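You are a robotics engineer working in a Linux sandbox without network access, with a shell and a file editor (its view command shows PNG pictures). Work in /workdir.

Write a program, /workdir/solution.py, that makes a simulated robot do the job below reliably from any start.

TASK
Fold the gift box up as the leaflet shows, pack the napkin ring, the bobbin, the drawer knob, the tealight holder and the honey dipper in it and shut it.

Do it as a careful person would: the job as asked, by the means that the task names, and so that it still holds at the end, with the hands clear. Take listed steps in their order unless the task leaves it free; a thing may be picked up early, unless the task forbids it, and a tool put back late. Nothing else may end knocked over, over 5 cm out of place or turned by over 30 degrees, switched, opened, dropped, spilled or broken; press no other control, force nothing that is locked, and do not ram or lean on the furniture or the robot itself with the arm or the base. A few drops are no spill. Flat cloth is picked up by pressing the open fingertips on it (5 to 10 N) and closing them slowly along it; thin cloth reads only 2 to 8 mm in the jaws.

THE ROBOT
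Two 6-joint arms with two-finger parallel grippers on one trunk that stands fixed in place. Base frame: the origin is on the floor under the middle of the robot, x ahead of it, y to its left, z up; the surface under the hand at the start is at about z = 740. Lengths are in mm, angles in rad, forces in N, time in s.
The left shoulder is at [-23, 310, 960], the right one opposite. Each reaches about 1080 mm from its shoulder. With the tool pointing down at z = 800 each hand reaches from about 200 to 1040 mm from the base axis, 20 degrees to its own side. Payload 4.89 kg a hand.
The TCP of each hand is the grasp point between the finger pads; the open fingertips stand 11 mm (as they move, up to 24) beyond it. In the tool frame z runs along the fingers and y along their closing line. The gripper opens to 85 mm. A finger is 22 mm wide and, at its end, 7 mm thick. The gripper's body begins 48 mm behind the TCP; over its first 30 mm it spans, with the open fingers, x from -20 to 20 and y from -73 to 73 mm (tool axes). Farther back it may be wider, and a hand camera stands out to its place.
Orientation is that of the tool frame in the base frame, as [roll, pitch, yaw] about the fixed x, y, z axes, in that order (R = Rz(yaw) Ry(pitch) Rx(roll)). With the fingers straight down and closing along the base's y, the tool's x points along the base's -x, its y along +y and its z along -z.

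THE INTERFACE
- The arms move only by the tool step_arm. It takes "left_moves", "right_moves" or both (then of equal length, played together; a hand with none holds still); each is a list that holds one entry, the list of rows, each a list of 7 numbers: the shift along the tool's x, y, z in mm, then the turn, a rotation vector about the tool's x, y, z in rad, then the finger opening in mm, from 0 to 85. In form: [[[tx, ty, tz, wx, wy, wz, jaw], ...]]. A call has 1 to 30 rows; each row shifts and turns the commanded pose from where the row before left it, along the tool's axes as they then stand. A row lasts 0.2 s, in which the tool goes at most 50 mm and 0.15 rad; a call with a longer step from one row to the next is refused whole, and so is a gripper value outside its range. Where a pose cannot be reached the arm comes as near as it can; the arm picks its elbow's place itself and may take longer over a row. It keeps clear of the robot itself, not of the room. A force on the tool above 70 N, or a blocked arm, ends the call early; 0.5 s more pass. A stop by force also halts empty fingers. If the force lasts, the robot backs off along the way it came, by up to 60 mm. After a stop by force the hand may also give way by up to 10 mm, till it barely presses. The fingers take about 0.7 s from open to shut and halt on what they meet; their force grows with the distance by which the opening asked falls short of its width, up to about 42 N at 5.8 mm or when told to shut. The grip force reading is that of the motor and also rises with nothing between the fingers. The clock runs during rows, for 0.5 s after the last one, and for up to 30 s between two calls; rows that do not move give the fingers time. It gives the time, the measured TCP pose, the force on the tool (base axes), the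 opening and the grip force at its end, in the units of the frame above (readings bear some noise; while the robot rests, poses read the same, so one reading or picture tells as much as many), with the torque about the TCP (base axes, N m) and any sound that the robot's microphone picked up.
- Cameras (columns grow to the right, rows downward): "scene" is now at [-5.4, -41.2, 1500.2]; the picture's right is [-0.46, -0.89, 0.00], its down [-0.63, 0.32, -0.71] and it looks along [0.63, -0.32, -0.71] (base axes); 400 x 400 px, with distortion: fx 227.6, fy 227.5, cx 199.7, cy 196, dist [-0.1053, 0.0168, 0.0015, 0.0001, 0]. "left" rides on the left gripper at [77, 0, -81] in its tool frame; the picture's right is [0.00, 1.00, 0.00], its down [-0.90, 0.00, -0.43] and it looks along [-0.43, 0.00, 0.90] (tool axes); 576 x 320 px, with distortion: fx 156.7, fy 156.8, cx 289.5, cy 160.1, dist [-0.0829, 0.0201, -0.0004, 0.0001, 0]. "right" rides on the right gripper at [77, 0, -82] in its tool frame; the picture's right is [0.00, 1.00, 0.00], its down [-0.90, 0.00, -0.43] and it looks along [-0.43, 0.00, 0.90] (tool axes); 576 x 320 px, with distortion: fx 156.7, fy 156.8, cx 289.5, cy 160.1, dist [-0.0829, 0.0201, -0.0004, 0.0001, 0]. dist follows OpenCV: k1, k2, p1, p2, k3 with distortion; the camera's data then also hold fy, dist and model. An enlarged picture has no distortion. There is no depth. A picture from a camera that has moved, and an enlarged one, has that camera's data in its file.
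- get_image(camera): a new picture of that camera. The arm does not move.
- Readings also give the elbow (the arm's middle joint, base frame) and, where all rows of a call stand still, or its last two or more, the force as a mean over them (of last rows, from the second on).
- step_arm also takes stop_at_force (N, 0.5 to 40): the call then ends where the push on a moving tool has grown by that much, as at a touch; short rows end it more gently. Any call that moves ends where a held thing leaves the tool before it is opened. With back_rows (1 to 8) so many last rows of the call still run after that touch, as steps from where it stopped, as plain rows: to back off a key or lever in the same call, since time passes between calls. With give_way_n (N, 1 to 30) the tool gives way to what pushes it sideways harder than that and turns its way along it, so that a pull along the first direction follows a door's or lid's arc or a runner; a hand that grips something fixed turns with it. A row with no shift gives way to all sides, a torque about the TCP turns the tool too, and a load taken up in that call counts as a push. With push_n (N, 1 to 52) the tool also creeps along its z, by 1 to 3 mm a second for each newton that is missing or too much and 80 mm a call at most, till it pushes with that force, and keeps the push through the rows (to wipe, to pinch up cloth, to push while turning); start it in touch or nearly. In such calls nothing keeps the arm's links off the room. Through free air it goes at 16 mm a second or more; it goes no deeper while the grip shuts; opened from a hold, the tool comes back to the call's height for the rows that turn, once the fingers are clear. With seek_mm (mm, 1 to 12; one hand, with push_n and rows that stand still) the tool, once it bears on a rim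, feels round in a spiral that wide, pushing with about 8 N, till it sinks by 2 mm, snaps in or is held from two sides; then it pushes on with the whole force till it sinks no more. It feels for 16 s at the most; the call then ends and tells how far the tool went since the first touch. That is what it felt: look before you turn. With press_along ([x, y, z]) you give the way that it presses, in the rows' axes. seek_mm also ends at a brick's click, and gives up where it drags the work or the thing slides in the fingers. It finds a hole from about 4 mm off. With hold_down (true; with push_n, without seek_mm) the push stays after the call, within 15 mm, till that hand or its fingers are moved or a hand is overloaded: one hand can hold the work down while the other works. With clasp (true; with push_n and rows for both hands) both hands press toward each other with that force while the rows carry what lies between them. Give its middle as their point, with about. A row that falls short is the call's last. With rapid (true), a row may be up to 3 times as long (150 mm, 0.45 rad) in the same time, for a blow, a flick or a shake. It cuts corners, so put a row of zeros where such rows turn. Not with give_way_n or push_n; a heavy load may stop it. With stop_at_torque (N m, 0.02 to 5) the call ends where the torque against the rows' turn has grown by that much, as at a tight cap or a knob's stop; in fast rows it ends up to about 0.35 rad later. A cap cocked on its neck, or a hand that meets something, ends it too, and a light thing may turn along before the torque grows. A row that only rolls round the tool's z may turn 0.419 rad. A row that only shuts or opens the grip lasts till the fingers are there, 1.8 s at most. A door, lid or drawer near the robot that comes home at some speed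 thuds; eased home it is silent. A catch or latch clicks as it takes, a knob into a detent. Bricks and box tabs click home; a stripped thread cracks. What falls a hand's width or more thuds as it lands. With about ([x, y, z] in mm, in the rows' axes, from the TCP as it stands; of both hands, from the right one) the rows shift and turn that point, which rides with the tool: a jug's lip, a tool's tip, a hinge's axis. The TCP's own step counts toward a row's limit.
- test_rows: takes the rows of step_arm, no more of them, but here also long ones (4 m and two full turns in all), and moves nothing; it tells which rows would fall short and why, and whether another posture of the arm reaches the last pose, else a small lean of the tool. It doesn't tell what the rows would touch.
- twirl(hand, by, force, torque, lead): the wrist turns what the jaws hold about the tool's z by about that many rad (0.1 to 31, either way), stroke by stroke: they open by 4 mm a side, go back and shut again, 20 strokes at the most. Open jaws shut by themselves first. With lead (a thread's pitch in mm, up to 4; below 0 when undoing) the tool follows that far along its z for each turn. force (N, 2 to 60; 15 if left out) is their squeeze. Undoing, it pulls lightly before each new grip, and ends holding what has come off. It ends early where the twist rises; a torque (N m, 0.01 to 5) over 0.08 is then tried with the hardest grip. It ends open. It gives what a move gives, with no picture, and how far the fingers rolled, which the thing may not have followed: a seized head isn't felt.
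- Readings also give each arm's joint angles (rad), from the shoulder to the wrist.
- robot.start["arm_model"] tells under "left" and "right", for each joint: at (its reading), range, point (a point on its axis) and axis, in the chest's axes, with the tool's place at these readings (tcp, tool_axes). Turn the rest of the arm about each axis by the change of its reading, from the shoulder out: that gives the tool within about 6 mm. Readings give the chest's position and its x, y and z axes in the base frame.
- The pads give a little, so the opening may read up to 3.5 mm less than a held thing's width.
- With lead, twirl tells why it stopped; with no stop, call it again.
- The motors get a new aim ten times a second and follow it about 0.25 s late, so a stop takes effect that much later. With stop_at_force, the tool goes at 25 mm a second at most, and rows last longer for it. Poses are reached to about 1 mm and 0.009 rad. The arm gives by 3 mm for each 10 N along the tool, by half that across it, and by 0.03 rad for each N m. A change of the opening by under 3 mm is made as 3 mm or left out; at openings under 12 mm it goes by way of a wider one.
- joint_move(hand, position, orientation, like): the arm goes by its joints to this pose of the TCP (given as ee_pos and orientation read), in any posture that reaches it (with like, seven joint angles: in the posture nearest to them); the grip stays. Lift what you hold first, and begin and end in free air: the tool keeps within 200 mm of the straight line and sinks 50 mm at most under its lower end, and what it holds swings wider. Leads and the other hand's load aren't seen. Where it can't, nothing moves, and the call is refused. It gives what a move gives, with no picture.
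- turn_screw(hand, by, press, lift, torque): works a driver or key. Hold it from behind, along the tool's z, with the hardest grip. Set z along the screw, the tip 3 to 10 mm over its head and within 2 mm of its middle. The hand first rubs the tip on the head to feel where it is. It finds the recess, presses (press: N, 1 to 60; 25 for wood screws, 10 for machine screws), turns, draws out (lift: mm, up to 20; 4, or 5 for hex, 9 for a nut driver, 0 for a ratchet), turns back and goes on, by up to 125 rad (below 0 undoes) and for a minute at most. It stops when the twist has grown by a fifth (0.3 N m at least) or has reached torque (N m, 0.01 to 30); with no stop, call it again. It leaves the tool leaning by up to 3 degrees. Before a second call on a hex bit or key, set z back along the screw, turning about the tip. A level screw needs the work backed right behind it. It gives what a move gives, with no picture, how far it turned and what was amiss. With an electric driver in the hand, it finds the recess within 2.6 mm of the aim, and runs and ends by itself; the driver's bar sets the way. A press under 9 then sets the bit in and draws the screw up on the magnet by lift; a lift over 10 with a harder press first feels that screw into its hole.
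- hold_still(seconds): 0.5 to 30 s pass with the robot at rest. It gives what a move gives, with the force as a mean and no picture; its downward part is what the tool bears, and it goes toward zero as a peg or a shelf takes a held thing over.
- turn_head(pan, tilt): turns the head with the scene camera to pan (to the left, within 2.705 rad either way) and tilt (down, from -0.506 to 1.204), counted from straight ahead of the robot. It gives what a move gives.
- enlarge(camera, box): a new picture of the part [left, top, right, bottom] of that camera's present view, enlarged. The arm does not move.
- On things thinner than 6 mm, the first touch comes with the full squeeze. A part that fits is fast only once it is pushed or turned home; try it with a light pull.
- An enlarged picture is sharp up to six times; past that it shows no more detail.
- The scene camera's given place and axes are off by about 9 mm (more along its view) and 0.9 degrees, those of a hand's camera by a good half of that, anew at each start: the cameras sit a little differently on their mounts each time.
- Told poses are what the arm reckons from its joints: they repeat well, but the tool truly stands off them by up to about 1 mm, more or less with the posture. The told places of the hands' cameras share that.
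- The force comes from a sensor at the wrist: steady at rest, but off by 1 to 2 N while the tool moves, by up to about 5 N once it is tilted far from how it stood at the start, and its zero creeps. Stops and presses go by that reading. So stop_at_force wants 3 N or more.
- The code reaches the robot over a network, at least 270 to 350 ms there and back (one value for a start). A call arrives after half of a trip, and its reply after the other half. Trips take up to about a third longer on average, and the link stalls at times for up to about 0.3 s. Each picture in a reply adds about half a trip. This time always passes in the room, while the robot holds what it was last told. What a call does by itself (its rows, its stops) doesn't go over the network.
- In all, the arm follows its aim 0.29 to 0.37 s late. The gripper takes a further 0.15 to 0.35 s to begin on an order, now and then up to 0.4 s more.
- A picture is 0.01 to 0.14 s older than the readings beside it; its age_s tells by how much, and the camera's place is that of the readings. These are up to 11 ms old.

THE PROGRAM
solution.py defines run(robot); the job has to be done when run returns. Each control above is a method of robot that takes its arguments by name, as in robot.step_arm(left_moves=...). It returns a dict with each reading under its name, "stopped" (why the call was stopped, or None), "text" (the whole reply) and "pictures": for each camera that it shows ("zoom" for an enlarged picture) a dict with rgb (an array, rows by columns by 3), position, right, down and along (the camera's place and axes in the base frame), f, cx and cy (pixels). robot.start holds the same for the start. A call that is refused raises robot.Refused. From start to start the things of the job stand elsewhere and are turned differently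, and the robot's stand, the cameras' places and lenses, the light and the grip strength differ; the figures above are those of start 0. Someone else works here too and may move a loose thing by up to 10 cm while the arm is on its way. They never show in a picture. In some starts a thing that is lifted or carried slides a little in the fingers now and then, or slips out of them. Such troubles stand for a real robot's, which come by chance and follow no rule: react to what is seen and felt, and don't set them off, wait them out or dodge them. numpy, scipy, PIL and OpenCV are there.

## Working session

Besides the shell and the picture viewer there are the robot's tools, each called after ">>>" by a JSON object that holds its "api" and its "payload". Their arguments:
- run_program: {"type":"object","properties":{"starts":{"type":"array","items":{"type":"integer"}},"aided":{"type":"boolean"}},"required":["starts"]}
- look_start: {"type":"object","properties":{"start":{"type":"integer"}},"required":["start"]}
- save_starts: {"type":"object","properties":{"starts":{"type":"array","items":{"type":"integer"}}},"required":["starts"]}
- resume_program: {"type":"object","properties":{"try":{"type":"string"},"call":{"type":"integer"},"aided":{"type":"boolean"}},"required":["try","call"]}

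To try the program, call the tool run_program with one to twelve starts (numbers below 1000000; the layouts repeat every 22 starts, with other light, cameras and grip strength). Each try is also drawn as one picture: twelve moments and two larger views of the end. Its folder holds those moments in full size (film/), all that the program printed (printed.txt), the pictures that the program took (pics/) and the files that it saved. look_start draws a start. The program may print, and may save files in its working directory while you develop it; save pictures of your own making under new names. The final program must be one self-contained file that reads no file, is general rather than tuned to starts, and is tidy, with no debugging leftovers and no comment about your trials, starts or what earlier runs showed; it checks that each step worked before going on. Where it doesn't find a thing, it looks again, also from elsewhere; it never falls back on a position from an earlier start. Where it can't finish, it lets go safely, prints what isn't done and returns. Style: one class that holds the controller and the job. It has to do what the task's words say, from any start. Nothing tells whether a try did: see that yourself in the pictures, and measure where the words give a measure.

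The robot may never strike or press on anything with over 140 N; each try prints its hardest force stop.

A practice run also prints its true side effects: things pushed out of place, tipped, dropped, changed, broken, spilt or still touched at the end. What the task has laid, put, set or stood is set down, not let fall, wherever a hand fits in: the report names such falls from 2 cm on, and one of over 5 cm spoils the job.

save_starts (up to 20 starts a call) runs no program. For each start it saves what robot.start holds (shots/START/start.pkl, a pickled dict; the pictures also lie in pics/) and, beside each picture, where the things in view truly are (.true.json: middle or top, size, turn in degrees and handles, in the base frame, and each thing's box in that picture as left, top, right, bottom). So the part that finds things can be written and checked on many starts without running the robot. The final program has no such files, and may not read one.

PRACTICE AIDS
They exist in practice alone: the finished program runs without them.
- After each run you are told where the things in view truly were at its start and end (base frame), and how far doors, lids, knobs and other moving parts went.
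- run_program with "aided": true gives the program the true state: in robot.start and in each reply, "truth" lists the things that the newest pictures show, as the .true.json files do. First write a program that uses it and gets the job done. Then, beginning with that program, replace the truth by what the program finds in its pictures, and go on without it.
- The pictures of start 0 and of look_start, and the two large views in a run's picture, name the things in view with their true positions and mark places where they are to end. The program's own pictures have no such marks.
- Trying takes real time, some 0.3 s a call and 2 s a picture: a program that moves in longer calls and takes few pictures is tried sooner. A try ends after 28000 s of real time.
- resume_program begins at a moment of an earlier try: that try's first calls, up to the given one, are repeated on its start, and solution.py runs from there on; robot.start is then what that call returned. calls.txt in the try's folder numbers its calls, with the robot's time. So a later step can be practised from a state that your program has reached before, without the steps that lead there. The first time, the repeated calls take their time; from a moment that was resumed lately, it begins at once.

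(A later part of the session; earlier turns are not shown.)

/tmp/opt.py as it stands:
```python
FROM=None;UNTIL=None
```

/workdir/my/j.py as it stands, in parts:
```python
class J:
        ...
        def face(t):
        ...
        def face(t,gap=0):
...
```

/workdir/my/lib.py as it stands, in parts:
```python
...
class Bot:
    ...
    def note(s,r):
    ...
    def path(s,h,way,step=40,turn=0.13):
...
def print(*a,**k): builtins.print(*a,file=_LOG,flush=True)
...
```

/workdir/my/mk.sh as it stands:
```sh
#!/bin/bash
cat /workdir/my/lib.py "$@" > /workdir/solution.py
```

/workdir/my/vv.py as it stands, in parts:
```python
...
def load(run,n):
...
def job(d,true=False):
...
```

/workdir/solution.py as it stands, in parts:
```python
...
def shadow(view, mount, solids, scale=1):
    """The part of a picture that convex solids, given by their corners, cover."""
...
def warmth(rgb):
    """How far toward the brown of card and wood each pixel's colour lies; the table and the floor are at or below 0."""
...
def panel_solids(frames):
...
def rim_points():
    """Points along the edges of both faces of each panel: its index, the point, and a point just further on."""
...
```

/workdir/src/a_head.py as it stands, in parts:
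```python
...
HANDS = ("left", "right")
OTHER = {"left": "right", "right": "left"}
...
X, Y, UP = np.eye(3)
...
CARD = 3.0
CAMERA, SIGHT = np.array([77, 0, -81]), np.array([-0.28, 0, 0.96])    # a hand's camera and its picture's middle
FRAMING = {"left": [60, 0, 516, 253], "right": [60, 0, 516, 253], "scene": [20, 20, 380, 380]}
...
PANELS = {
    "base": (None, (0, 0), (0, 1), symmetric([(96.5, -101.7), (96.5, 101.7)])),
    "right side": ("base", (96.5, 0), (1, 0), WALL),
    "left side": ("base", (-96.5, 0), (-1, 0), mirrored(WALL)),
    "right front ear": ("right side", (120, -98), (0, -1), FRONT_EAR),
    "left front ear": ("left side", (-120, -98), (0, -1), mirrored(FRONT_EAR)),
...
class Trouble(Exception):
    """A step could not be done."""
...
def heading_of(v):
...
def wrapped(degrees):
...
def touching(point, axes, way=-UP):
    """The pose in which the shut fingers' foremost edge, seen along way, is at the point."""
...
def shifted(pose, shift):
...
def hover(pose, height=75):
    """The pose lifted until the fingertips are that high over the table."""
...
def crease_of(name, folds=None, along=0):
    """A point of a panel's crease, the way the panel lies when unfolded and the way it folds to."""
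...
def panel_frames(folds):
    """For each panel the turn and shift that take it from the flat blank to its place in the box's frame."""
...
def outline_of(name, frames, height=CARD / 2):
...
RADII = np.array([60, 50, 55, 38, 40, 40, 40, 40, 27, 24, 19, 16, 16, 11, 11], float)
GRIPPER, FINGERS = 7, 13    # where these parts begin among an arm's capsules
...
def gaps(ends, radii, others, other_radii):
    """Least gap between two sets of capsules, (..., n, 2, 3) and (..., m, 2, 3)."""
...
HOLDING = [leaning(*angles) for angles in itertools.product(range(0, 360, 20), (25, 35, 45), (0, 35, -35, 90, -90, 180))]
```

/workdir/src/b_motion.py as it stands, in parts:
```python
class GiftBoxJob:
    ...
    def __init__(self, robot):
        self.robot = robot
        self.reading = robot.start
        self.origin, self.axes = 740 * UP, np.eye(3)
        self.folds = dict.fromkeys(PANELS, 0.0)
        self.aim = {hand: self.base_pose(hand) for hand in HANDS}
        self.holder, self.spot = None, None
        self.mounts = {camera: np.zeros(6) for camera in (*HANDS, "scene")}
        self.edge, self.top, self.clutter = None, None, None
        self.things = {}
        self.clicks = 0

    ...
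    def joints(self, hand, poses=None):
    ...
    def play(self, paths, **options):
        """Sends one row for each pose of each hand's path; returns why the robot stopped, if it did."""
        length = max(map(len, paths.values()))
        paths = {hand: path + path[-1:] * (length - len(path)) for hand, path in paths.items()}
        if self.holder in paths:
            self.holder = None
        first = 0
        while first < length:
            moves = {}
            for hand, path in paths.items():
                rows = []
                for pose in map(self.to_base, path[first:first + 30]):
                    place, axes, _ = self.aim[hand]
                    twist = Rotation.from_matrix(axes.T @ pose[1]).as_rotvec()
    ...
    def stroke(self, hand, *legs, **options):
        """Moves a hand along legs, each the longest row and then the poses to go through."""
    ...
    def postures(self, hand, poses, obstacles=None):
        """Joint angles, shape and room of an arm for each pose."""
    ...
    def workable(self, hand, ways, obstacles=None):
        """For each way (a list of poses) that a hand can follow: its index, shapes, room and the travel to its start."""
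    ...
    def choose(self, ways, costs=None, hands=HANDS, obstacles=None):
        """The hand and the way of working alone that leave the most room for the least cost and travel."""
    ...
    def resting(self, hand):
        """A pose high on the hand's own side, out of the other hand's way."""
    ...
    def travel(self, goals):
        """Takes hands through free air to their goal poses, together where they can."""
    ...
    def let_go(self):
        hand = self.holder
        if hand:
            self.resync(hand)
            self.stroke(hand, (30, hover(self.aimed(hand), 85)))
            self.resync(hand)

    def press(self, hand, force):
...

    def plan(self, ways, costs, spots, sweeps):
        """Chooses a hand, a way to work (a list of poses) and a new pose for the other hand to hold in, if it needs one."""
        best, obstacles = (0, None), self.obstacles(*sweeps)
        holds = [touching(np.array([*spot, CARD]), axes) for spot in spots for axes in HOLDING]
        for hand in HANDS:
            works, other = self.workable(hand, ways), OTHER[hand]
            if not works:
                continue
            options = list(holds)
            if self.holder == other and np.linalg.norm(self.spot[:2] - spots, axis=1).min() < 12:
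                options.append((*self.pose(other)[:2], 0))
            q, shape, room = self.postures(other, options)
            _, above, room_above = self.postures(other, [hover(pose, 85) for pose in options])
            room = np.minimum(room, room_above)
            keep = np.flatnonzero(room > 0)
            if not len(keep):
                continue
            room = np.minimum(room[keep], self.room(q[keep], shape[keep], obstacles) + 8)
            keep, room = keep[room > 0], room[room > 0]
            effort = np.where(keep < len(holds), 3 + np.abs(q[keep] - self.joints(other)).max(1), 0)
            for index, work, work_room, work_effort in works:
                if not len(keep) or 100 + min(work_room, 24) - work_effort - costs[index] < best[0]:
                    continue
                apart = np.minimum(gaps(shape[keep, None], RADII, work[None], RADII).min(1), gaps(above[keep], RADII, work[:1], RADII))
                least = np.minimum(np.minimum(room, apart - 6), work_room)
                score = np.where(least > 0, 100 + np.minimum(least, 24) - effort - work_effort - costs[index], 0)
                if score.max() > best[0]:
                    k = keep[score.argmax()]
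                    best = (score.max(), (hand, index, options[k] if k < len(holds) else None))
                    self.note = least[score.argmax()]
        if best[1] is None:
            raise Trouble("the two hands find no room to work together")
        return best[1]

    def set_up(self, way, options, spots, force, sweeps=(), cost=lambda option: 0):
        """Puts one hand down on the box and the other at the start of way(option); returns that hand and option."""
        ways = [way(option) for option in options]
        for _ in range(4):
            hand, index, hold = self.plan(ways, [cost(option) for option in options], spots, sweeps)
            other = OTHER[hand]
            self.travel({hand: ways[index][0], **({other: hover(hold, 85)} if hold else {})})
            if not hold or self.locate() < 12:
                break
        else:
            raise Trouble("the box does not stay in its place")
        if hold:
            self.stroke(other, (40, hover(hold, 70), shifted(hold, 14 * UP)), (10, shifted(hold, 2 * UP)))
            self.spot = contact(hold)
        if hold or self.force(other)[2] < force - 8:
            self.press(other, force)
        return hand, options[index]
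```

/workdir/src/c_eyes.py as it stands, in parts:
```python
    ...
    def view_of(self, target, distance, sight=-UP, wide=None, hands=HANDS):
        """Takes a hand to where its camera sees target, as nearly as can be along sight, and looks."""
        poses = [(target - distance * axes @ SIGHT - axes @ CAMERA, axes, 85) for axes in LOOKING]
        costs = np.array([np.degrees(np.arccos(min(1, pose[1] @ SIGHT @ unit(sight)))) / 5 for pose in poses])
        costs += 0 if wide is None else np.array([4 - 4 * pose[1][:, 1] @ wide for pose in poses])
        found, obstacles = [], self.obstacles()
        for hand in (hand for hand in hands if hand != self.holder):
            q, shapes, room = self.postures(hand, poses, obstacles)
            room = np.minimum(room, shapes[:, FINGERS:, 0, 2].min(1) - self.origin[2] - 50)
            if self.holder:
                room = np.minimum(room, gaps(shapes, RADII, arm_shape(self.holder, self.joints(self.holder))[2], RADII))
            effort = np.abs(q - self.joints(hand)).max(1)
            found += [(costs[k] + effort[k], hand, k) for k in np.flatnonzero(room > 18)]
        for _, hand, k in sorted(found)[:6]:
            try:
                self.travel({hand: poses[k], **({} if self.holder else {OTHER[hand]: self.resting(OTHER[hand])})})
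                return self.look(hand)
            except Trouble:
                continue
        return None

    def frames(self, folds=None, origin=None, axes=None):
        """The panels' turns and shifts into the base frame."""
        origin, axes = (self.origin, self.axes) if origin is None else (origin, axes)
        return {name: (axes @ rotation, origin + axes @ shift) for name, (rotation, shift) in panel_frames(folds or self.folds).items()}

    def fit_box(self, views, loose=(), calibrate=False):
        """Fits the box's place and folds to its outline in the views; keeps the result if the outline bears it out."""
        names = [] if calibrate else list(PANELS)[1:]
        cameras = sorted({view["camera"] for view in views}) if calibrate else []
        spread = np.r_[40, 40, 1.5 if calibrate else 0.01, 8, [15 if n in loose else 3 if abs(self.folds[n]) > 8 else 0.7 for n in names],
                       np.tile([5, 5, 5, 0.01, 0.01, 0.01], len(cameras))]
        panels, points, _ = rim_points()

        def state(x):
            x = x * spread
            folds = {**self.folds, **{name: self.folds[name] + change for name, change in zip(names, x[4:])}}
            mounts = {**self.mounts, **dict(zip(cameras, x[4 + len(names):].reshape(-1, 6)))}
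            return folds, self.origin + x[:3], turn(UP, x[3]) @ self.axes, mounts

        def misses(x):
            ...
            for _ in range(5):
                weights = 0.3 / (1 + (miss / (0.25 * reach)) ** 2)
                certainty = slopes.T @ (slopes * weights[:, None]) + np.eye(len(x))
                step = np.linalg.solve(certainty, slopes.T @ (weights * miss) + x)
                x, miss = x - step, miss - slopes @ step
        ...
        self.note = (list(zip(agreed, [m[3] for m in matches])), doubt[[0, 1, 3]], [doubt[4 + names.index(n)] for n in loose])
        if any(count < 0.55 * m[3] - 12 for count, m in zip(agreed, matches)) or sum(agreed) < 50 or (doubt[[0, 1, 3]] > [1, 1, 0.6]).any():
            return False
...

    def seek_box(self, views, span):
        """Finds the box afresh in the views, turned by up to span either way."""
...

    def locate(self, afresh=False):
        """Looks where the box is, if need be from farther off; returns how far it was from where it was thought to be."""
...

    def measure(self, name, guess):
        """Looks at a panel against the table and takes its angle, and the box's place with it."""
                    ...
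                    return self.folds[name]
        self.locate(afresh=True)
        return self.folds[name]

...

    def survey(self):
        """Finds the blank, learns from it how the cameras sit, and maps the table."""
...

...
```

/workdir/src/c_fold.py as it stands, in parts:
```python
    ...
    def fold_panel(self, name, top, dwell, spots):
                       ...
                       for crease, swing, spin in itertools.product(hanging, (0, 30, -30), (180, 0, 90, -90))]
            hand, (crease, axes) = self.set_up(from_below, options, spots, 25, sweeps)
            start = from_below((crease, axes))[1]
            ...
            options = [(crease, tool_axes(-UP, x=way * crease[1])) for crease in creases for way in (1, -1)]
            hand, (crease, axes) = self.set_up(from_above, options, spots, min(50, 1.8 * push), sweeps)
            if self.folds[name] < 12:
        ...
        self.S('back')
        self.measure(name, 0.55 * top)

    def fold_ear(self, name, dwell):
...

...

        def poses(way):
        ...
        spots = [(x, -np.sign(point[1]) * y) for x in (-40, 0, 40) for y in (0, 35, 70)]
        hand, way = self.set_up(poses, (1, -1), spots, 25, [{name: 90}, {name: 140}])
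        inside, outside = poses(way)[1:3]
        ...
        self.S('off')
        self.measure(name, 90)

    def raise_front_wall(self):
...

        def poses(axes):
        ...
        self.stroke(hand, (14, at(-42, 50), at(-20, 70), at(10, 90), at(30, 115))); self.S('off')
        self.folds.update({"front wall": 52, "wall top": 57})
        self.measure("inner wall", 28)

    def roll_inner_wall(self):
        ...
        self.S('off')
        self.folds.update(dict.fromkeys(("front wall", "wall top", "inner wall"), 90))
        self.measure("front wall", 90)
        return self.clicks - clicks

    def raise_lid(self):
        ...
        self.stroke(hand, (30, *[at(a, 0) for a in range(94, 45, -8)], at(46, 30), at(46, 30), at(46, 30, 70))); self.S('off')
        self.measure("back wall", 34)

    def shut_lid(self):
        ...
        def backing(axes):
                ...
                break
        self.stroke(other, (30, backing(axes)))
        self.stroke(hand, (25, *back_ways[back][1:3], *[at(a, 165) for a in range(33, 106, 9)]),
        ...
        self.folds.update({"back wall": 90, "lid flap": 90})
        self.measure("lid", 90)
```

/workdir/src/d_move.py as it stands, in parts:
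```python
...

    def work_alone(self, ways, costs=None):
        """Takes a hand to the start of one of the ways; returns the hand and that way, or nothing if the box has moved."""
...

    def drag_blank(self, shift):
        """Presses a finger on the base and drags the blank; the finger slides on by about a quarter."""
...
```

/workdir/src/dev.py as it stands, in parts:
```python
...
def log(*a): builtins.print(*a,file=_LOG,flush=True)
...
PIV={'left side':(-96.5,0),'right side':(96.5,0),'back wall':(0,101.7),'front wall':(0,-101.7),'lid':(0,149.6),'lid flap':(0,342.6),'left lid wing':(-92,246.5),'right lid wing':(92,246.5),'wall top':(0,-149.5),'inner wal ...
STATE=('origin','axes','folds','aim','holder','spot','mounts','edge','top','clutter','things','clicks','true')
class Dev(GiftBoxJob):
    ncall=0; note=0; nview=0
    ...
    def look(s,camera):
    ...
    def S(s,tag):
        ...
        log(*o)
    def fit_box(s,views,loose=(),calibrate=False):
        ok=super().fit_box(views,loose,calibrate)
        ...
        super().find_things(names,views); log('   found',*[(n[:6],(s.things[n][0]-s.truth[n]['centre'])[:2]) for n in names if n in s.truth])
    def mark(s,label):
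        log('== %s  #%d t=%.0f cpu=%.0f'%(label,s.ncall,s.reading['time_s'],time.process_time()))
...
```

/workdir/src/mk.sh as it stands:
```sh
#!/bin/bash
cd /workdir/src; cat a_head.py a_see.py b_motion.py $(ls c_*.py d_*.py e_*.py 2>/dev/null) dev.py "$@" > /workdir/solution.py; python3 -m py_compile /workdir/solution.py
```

View /workdir/my/b.png

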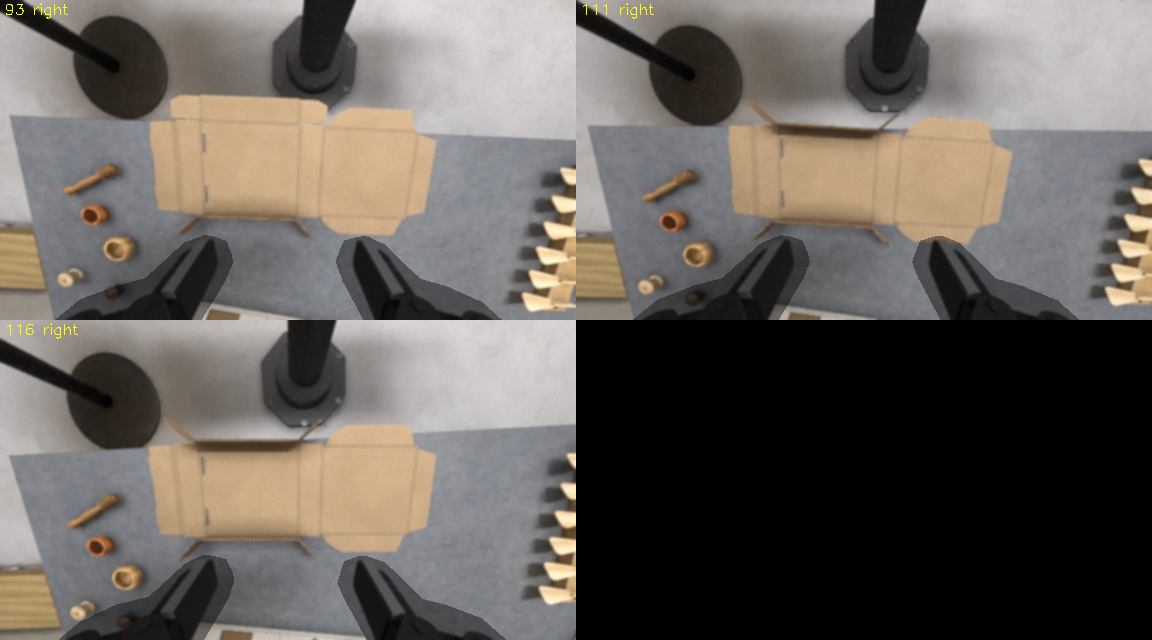

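```bash
cd /workdir; ls src my | tr '\n' ' '; ls runs | tail -3; python3 my/vv.py r 063_start4 86 103 113 114
```

```text
my: L.pkl S.pkl a.png avg.npy b.png coll.py ds.py e1.py e10.py e11.py e12.py e13.py e14.py e2.py e3.py e4.py e5.py e6.py e7.py e8.py e9.py f1.txt f2.txt feas.py fitc.py geom.py hand0.png hand1.png hand2.png hand3.png j.py lib.py log.txt map0.png map1.png maps.py mk.sh mont.py p1.py p2.py p3.py p4.py p5.py p6.py p7.py scene0.png scene1.png sh.sh sheet.py show.sh t.py t1.py vv.py z.py  src: a_head.py a_see.py b_motion.py c_eyes.py c_fold.py d_move.py dev.py go.sh mk.sh mock.py old x25.py x26.py 062_start4
063_start16
063_start4
```

View /workdir/my/a.png

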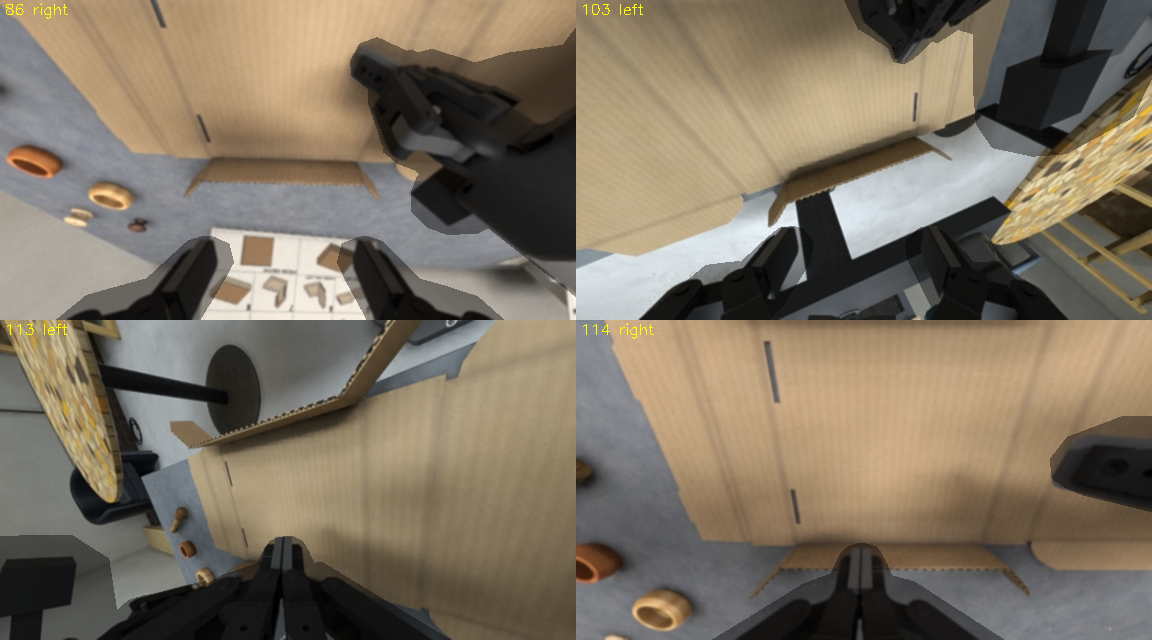

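```bash
cd /workdir/src; python3 - <<'EOF'
import re
def sub(f,a,b,n=1):
    s=open(f).read(); assert s.count(a)>=1,(f,a); open(f,'w').write(s.replace(a,b) if n==0 else s.replace(a,b,n))
def between(f,a,b,new):
    s=open(f).read(); i=s.index(a); j=s.index(b,i); open(f,'w').write(s[:i]+new+s[j:])
sub('a_head.py',"np.array([-0.28, 0, 0.96])    # a hand's camera and its picture's middle","np.array([-0.1, 0, 0.995])    # a hand's camera and the middle of its clear view")
between('c_eyes.py','    def fit_box(','        panels, points, _ = rim_points()','''    def fit_box(self, views, loose=(), calibrate=False):
        """Fits the box's place and loose folds to its outline in the views; keeps them if the outline bears them out."""
        names = [name for name in PANELS if name in loose or abs(self.folds[name]) > 4]
        cameras = sorted({view["camera"] for view in views})
        spread = np.r_[40, 40, 0.5 if calibrate else 0.01, 8, [8 if name in loose else 2.5 for name in names],
                       np.tile(np.repeat([5, 0.01] if calibrate else [1.3, 0.002], 3), len(cameras))]
''')
sub('c_eyes.py',"mounts = {**self.mounts, **dict(zip(cameras, x[4 + len(names):].reshape(-1, 6)))}",
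 "mounts = {**self.mounts, **{c: self.mounts[c] + change for c, change in zip(cameras, x[4 + len(names):].reshape(-1, 6))}}")
between('c_eyes.py','        if any(count < 0.55','    def seek_box','''        if any(count < 0.55 * m[3] - 12 for count, m in zip(agreed, matches)) or sum(agreed) < 50 or (doubt[[0, 1, 3]] > [3, 3, 0.8]).any():
            return False
        folds, self.origin, self.axes, mounts = state(x)
        self.folds.update({name: folds[name] for name in loose})
        if calibrate:
            self.mounts = mounts
        return True

''')
between('c_eyes.py','    def locate(','    def survey','''    def corners(self):
        return outline_of("base", panel_frames({})) @ self.axes.T + self.origin

    def has_moved(self):
        """Whether the hands' cameras fail to show the box where it is thought to be."""
        place, before = (self.origin, self.axes), self.corners()
        moved = not self.fit_box([self.look(hand) for hand in HANDS]) or np.linalg.norm(self.corners() - before, axis=1).max() > 5
        self.origin, self.axes = place
        return moved

    def inspect(self, guesses=(), y=80):
        """Looks down on the box, that far along it, for its place and the angles of the panels that are guessed."""
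        self.let_go()
        for sight, distance in ((-UP, 300), (-UP, 400), (Y - 2 * UP, 380), (X - 2 * UP, 440), (-Y - 2 * UP, 380)):
            view = self.view_of(y * Y, distance + 60 * (not guesses), sight, Y)
            for afresh in (False, True) * bool(view):
                self.folds.update(guesses)
                if afresh and not self.seek_box([view], 40):
                    break
                if guesses:
                    self.fit_box([view], guesses)
                for name in guesses:
                    self.folds[name] = self.scan_fold(view, name)
                if self.fit_box([view], guesses):
                    return
        raise Trouble("the box is not to be seen")

    def scan_fold(self, view, name):
        """The angle at which a panel best covers the card in a picture and, over the flat card, its darker face."""
        mount, light = self.mounts[view["camera"]], view["rgb"].sum(-1)
        card = np.clip((warmth(view["rgb"]) - 0.06) * 30, -1, 1) * view["clear"] * (light > 60)
        flat = [solid for other, solid in zip(PANELS, panel_solids(self.frames())) if other != name and np.ptp(solid[:, 2]) < 12]
        dark = np.clip((0.88 - light / cv2.morphologyEx(light + 1, cv2.MORPH_CLOSE, np.ones((25, 25)))) * 12, -1, 1)
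        dark *= view["clear"] * shadow(view, mount, flat)

        def score(angle):
            solids = panel_solids(self.frames({**self.folds, name: angle}))
            own = shadow(view, mount, [solids[list(PANELS).index(name)]])
            return (shadow(view, mount, solids) * card).sum() + (own * dark).sum() - 0.5 * abs(angle - self.folds[name])
        return max(range(-72 if "ear" in name else 0, 130, 3), key=score)

''')
between('b_motion.py','        for _ in range(4):\n            hand, index, hold = self.plan','        if hold:\n','''
        def approach():
            hand, index, hold = self.plan(ways, [cost(option) for option in options], spots, sweeps)
            self.travel({hand: ways[index][0], OTHER[hand]: hover(hold, 85)})
            return hand, options[index], hold
        hand, option, hold = self.approach(approach)
''')
between('b_motion.py','        if hold:\n            self.stroke(other','NOPE' if False else '        return hand, options[index]','''        self.stroke(OTHER[hand], (40, hover(hold, 70), shifted(hold, 14 * UP)), (10, shifted(hold, 2 * UP)))
        self.press(OTHER[hand], force)
''')
s=open('b_motion.py').read()
s=s.replace("        return hand, options[index]\n","XX",0)
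s=s[:s.rindex('        return hand, options[index]')]+'        return hand, option\n'
i=s.index('    def plan(self'); j=s.index('    def set_up')
s=s[:i]+'''    def plan(self, ways, costs, spots, sweeps):
        """Chooses a hand, a way for it to work (a list of poses) and a pose for the other hand to hold the box in."""
        best, obstacles = (0, None), self.obstacles(*sweeps)
        holds = [touching(np.array([*spot, CARD]), axes) for spot in spots for axes in HOLDING]
        for hand in HANDS:
            works, other = self.workable(hand, ways), OTHER[hand]
            q, shape, room = self.postures(other, holds)
            _, above, room_above = self.postures(other, [hover(pose, 85) for pose in holds])
            keep = np.flatnonzero(np.minimum(room, room_above) > 0)
            if not works or not len(keep):
                continue
            room = np.min([room[keep], room_above[keep], self.room(q[keep], shape[keep], obstacles) + 8], 0)
            effort = np.abs(q[keep] - self.joints(other)).max(1)
            for index, work, work_room, work_effort in works:
                worth = 100 - effort - work_effort - costs[index]
                hopeful = np.flatnonzero((room > 0) & (worth + np.minimum(room, min(work_room, 24)) > best[0] + 0.5))
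                if not len(hopeful):
                    continue
                apart = np.minimum(gaps(shape[keep[hopeful], None], RADII, work[None], RADII).min(1),
                                   gaps(above[keep[hopeful]], RADII, work[:1], RADII))
                least = np.minimum(np.minimum(room[hopeful], apart - 6), min(work_room, 24))
                score = np.where(least > 0, worth[hopeful] + least, 0)
                if score.max() > best[0]:
                    best = (score.max(), (hand, index, holds[keep[hopeful[score.argmax()]]]))
                    self.note = least[score.argmax()]
        if best[1] is None:
            raise Trouble("the two hands find no room to work together")
        return best[1]

    def approach(self, move):
        """Makes a move to the box, again for as long as the box turns out to be elsewhere; returns what the move does."""
        for _ in range(4):
            result, before = move(), self.corners()
            if not self.has_moved():
                return result
            self.inspect()
            if np.linalg.norm(self.corners() - before, axis=1).max() < 4:
                return move()
        raise Trouble("the box does not stay in its place")

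'''+s[j:]
s=s.replace("self.holder, self.spot = None, None","self.holder = None")
s=s.replace("def approach():","def move():").replace("self.approach(approach)","self.approach(move)")
open('b_motion.py','w').write(s)
# view_of: no holder any more
between('c_eyes.py','        found, obstacles = [], self.obstacles()','    def frames','''        found, obstacles = [], self.obstacles()
        for hand in hands:
            q, shapes, room = self.postures(hand, poses, obstacles)
            room = np.minimum(room, shapes[:, FINGERS:, 0, 2].min(1) - self.origin[2] - 50)
            effort = np.abs(q - self.joints(hand)).max(1)
            found += [(costs[k] + effort[k], hand, k) for k in np.flatnonzero(room > 18)]
        for _, hand, k in sorted(found)[:6]:
            try:
                self.travel({hand: poses[k], OTHER[hand]: self.resting(OTHER[hand])})
                return self.look(hand)
            except Trouble:
                continue
        return None

''')
f='c_fold.py'
sub(f,"options, spots, 25, sweeps)","options, spots, 45, sweeps)")
sub(f,"min(50, 1.8 * push), sweeps","48, sweeps")
sub(f,"        self.measure(name, 0.55 * top)","""        ears = {ear: -42 for ear in PANELS if PANELS[ear][0] == name}
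        self.inspect({name: 0.53 * top, **ears}, 340 if "flap" in name else crease_of(name)[0][1])""")
sub(f,"hand, way = self.set_up(poses, (1, -1), spots, 25,","hand, way = self.set_up(poses, (1, -1), spots, 35,")
sub(f,"        self.measure(name, 90)","        self.inspect({name: 90, PANELS[name][0]: 92}, 0)")
sub(f,"""        self.folds.update({"front wall": 52, "wall top": 57})
        self.measure("inner wall", 28)""","""        self.folds.update({"wall top": 57, "inner wall": 28})
        self.inspect({"front wall": 52}, -100)""")
sub(f,"""dict.fromkeys(("front wall", "wall top", "inner wall"), 90))
        self.measure("front wall", 90)""","""dict.fromkeys(("wall top", "inner wall", "right front ear", "left front ear"), 90))
        self.inspect({"front wall": 90}, 0)""")
sub(f,'self.measure("back wall", 34)','self.inspect({"back wall": 34}, 0)')
sub(f,'self.measure("lid", 90)','self.inspect({"lid": 90}, 0)')
between(f,'        for _ in range(4):\n            scores = []','        self.stroke(other, (30, backing(axes)))','''
        def move():
            scores = []
            for hand in HANDS:
                for a, b in itertools.product(self.workable(hand, back_ways), self.workable(OTHER[hand], front_ways)):
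                    room = min(a[2], b[2], gaps(a[1][:, None], RADII, b[1][None], RADII).min())
                    if room > 0:
                        scores.append((min(room, 24) - 0.2 * (abs(backs[a[0]][1]) + 100 * abs(fronts[b[0]][0, 2])) - a[3] - b[3], hand, a[0], b[0]))
            if not scores:
                raise Trouble("the two hands find no room to shut the lid")
            _, hand, back, front = max(scores)
            self.note = (hand, backs[back], front, max(scores)[0]); self.S('shut %s' % (self.note,))
            self.travel({hand: back_ways[back][0], OTHER[hand]: front_ways[front][0]})
            return hand, back, front
        hand, back, front = self.approach(move)
        other, axes, at = OTHER[hand], fronts[front], functools.partial(behind, backs[back])
''')
f='d_move.py'
between(f,'    def work_alone','    def drag_blank','''    def work_alone(self, ways, costs):
        """Takes a hand to the start of one of the ways; returns the hand and that way."""
        def move():
            hand, index = self.choose(ways, costs, obstacles=self.obstacles())
            self.travel({hand: ways[index][0], OTHER[hand]: self.resting(OTHER[hand])})
            return hand, ways[index]
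        return self.approach(move)

''')
s=open(f).read()
def unindent(m): return ''.join(l[4:] if l.strip() else l for l in m[1].splitlines(True))
s=re.sub(r'        if hand:\n((?:            .*\n)+)',unindent,s)
s=s.replace("self.locate(afresh=True)","self.inspect()")
open(f,'w').write(s)
sub('dev.py',"'holder','spot',","'holder',")
sub('dev.py',"    def mark(s,label):",'''    def inspect(s,guesses=(),y=80):
        super().inspect(guesses,y)
        bad={n:v for n,v in s.true.items() if abs(v-s.folds[n])>10 and n in guesses}
        if bad and CHEAT: log('   WRONG',{n:(round(s.folds[n]),v) for n,v in bad.items()}); s.folds.update(bad)
    def mark(s,label):''')
sub('dev.py',"class Dev(","CHEAT=True\nclass Dev(")
EOF
grep -n "locate\|measure\|\.spot\b" *.py | grep -v "^old"; sed -n '/def set_up/,$p' b_motion.py; ./go.sh x26.py; python3 -m pyflakes ../solution.py 2>/dev/null | head
```

```text
    def set_up(self, way, options, spots, force, sweeps=(), cost=lambda option: 0):
        """Puts one hand down on the box and the other at the start of way(option); returns that hand and option."""
        ways = [way(option) for option in options]

        def move():
            hand, index, hold = self.plan(ways, [cost(option) for option in options], spots, sweeps)
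            self.travel({hand: ways[index][0], OTHER[hand]: hover(hold, 85)})
            return hand, options[index], hold
        hand, option, hold = self.approach(move)
        self.stroke(OTHER[hand], (40, hover(hold, 70), shifted(hold, 14 * UP)), (10, shifted(hold, 2 * UP)))
        self.press(OTHER[hand], force)
        return hand, option
```

```bash
cd /workdir; cat > my/t1.py <<'EOF'
import sys; sys.path.insert(0,'/workdir/my')
from vv import *
np.set_printoptions(precision=1,suppress=True,linewidth=200,legacy='1.25')
def off(s,d): return ((d['tp'][0]-s.origin)@s.axes)[:2],round(wrapped(d['tp'][1]-heading_of(s.axes[:,0])),1)
for run,ns in (('063_start4',(67,68)),('063_start4',(113,114)),('063_start16',(59,60)),('063_start4',(95,96))):
    vs=[load(run,n) for n in ns]; d=vs[0][0]; s=job(d,1); print(ns,s.fit_box([v for _,v in vs]),s.note,off(s,d))
for n,g in ((86,{'right side':93,'right front ear':-42,'right back ear':-42}),(93,{'right side':93,'right front ear':-42,'right back ear':-42}),(111,{'left side':93,'left front ear':-42,'left back ear':-42}),(103,{'left side':93,'left front ear':-42,'left back ear':-42})):
    d,v=load('063_start4',n); s=job(d,1); s.folds.update(g); a=s.fit_box([v],g)
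    for k in g: s.folds[k]=s.scan_fold(v,k)
    sc=[s.folds[k] for k in g]
    print(n,a,sc,s.fit_box([v],g),s.note[0],[(round(s.folds[k]),d['true'][k]) for k in g],off(s,d))
EOF
python3 my/t1.py
```

```text
(67, 68) True ([(166, 226), (162, 178)], array([1. , 1. , 0.1]), []) (array([-0.9,  1.1]), -0.1)
(113, 114) True ([(198, 222), (215, 240)], array([1. , 1. , 0.1]), []) (array([-0.7,  1.6]), -0.1)
(59, 60) True ([(152, 166), (399, 430)], array([1. , 1. , 0.1]), []) (array([1.3, 0. ]), -0.1)
(95, 96) True ([(431, 459), (148, 193)], array([1. , 1.1, 0.1]), []) (array([-1. , -0.5]), 0.0)
86 True [96, -45, -45] True [(187, 201)] [(97, 96.1), (-45, -45.0), (-45, -45.0)] (array([-3., -0.]), 0.1)
93 True [96, -45, -45] True [(440, 536)] [(96, 96.1), (-45, -45.0), (-45, -45.0)] (array([-0.5, -0.2]), 0.1)
111 True [123, -63, -6] True [(478, 524)] [(96, 94.6), (-41, -40.5), (8, -40.5)] (array([-0.4, -0.2]), 0.1)
103 True [99, -42, -42] True [(193, 235)] [(96, 94.6), (-44, -40.5), (-40, -40.5)] (array([0.9, 2.1]), 0.4)
```

```bash
cd /workdir/src; ./go.sh x26.py && grep -c "def inspect" ../solution.py
```

```text
2
```

>>> {"api": "run_program", "payload": {"starts": [4,16], "aided": true}}

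```text
start 4: the program ran to its end; ended at 566 s after 231 calls; force stops 0; side effects: none; picture: runs/064_start4/film.png
truly, at the start (base frame, mm): gift box middle [618.0, -180.0, 741.0], turned 22.0 degrees; napkin ring middle [668.0, -522.0, 751.0], turned -101.0 degrees; gift box inside top [617.0, -178.0, 743.0], turned 22.0 degrees; bobbin middle [820.0, -599.0, 752.0], turned 119.0 degrees; drawer knob middle [853.0, -504.0, 752.0], turned -8.0 degrees; tealight holder middle [693.0, -419.0, 751.0], turned -27.0 degrees; honey dipper middle [586.0, -500.0, 751.0], turned 117.0 degrees; gift box left back ear middle [459.0, -108.0, 741.0], turned to 0.0 degrees (shut 90.0, open 0.0); gift box left lid wing middle [421.0, 10.0, 741.0], turned to 0.0 degrees (shut 90.0, open 0.0); gift box back wall middle [571.0, -63.0, 741.0], turned to -0.0 degrees (shut 90.0, open 0.0); gift box lid middle [526.0, 49.0, 741.0], turned to 0.0 degrees (shut 90.0, open 0.0); gift box left side middle [506.0, -225.0, 741.0], turned to 0.0 degrees (shut 90.0, open 0.0); gift box right back ear middle [683.0, -18.0, 741.0], turned to 0.0 degrees (shut 90.0, open 0.0); gift box right lid wing middle [627.0, 93.0, 741.0], turned to 0.0 degrees (shut 90.0, open 0.0); gift box lid flap middle [482.0, 156.0, 741.0], turned to 0.0 degrees (shut 90.0, open 0.0); gift box right side middle [729.0, -135.0, 741.0], turned to 0.0 degrees (shut 90.0, open 0.0)
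truly, at the end (base frame, mm): gift box middle [573.0, -188.0, 742.0], turned -1.0 degrees; napkin ring middle [668.0, -522.0, 751.0], turned -101.0 degrees; gift box inside top [573.0, -186.0, 743.0], turned -1.0 degrees; bobbin middle [820.0, -599.0, 752.0], turned 119.0 degrees; drawer knob middle [853.0, -504.0, 752.0], turned -8.0 degrees; tealight holder middle [744.0, -480.0, 751.0], turned -27.0 degrees; honey dipper middle [573.0, -531.0, 751.0], turned 118.0 degrees; gift box right side middle [670.0, -190.0, 766.0], turned to 90.4 degrees (shut 90.0, open 0.0); gift box right lid wing middle [668.0, 60.0, 760.0], turned to 97.2 degrees (shut 90.0, open 0.0); gift box lid flap middle [580.0, 162.0, 760.0], turned to 67.0 degrees (shut 90.0, open 0.0); gift box inner wall middle [571.0, -301.0, 794.0], turned to 48.1 degrees (shut 90.0, open 0.0); gift box right front ear middle [639.0, -285.0, 765.0], turned to 93.5 degrees (shut 90.0, open 0.0); gift box front wall middle [571.0, -306.0, 759.0], turned to 45.7 degrees (shut 90.0, open 0.0); gift box wall top middle [571.0, -322.0, 779.0], turned to 57.0 degrees (shut 90.0, open 0.0); gift box right back ear middle [645.0, -94.0, 765.0], turned to 97.6 degrees (shut 90.0, open 0.0); gift box lid middle [578.0, 58.0, 741.0], turned to 0.0 degrees (shut 90.0, open 0.0)
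truly, parts that move: gift box left back ear turns from 90 (shut) to 0 (open) degrees: 0 at the start, -73.5 to 171.7 on the way, 99.1 at the end; gift box left lid wing turns from 90 (shut) to 0 (open) degrees: 0 at the start, 0 to 172 on the way, 96.6 at the end; gift box back wall turns from 90 (shut) to 0 (open) degrees: -0 at the start, -0.1 to 0.1 on the way, -0 at the end; gift box lid turns from 90 (shut) to 0 (open) degrees: 0 at the start, -0.1 to 0.1 on the way, 0 at the end; gift box left side turns from 90 (shut) to 0 (open) degrees: 0 at the start, 0 to 159.2 on the way, 90.3 at the end; gift box right back ear turns from 90 (shut) to 0 (open) degrees: 0 at the start, -78.8 to 171.7 on the way, 97.6 at the end; gift box right lid wing turns from 90 (shut) to 0 (open) degrees: 0 at the start, 0 to 172 on the way, 97.2 at the end; gift box lid flap turns from 90 (shut) to 0 (open) degrees: 0 at the start, 0 to 131 on the way, 67 at the end

start 16: the program ran to its end; ended at 762 s after 308 calls; force stops 0; side effects: none; picture: runs/064_start16/film.png
truly, at the start (base frame, mm): gift box middle [746.0, 207.0, 741.0], turned 53.0 degrees; napkin ring middle [1022.0, 186.0, 751.0], turned 85.0 degrees; gift box inside top [744.0, 208.0, 743.0], turned 53.0 degrees; bobbin middle [881.0, 124.0, 755.0], turned 32.0 degrees; drawer knob middle [991.0, 92.0, 752.0], turned -140.0 degrees; tealight holder middle [1112.0, 269.0, 751.0], turned -147.0 degrees; honey dipper middle [843.0, 25.0, 752.0], turned -35.0 degrees; gift box lid middle [548.0, 354.0, 741.0], turned to 0.0 degrees (shut 90.0, open 0.0); gift box right lid wing middle [612.0, 445.0, 741.0], turned to 0.0 degrees (shut 90.0, open 0.0); gift box back wall middle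 [645.0, 282.0, 741.0], turned to -0.0 degrees (shut 90.0, open 0.0); gift box right back ear middle [717.0, 378.0, 741.0], turned to 0.0 degrees (shut 90.0, open 0.0); gift box left lid wing middle [479.0, 267.0, 741.0], turned to 0.0 degrees (shut 90.0, open 0.0); gift box lid flap middle [455.0, 423.0, 741.0], turned to 0.0 degrees (shut 90.0, open 0.0); gift box left back ear middle [573.0, 185.0, 741.0], turned to 0.0 degrees (shut 90.0, open 0.0); gift box right side middle [818.0, 304.0, 741.0], turned to 0.0 degrees (shut 90.0, open 0.0); gift box left side middle [674.0, 110.0, 741.0], turned to 0.0 degrees (shut 90.0, open 0.0)
truly, at the end (base frame, mm): gift box middle [612.0, 275.0, 741.0], turned 47.0 degrees; napkin ring middle [632.0, 311.0, 754.0], turned 102.0 degrees; gift box inside top [611.0, 276.0, 743.0], turned 47.0 degrees; bobbin middle [641.0, 239.0, 755.0], turned 30.0 degrees; drawer knob middle [670.0, 271.0, 755.0], turned 133.0 degrees; tealight holder middle [594.0, 249.0, 754.0], turned -97.0 degrees; honey dipper middle [566.0, 314.0, 754.0], turned 47.0 degrees; gift box inner wall middle [698.0, 196.0, 793.0], turned to 73.5 degrees (shut 90.0, open 0.0); gift box wall top middle [713.0, 182.0, 778.0], turned to 32.4 degrees (shut 90.0, open 0.0); gift box front wall middle [700.0, 194.0, 758.0], turned to 44.3 degrees (shut 90.0, open 0.0); gift box right front ear middle [729.0, 257.0, 765.0], turned to 89.8 degrees (shut 90.0, open 0.0); gift box left front ear middle [640.0, 158.0, 765.0], turned to 87.5 degrees (shut 90.0, open 0.0); gift box right side middle [677.0, 345.0, 766.0], turned to 91.6 degrees (shut 90.0, open 0.0); gift box left side middle [547.0, 204.0, 766.0], turned to 90.4 degrees (shut 90.0, open 0.0);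 gift box left back ear middle [495.0, 288.0, 765.0], turned to 98.0 degrees (shut 90.0, open 0.0); gift box right back ear middle [588.0, 391.0, 765.0], turned to 95.0 degrees (shut 90.0, open 0.0)
truly, parts that move: gift box lid turns from 90 (shut) to 0 (open) degrees: 0 at the start, -0.7 to 10.8 on the way, -0.7 at the end; gift box right lid wing turns from 90 (shut) to 0 (open) degrees: 0 at the start, 0 to 172 on the way, 97.4 at the end; gift box back wall turns from 90 (shut) to 0 (open) degrees: -0 at the start, -0.1 to 33.4 on the way, 31.2 at the end; gift box right back ear turns from 90 (shut) to 0 (open) degrees: 0 at the start, -78.9 to 167.4 on the way, 95 at the end; gift box left lid wing turns from 90 (shut) to 0 (open) degrees: 0 at the start, 0 to 172 on the way, 96.3 at the end; gift box lid flap turns from 90 (shut) to 0 (open) degrees: 0 at the start, 0 to 130.7 on the way, 67.1 at the end; gift box left back ear turns from 90 (shut) to 0 (open) degrees: 0 at the start, -75.3 to 172 on the way, 98 at the end; gift box right side turns from 90 (shut) to 0 (open) degrees: 0 at the start, 0 to 161.2 on the way, 91.6 at the end
```

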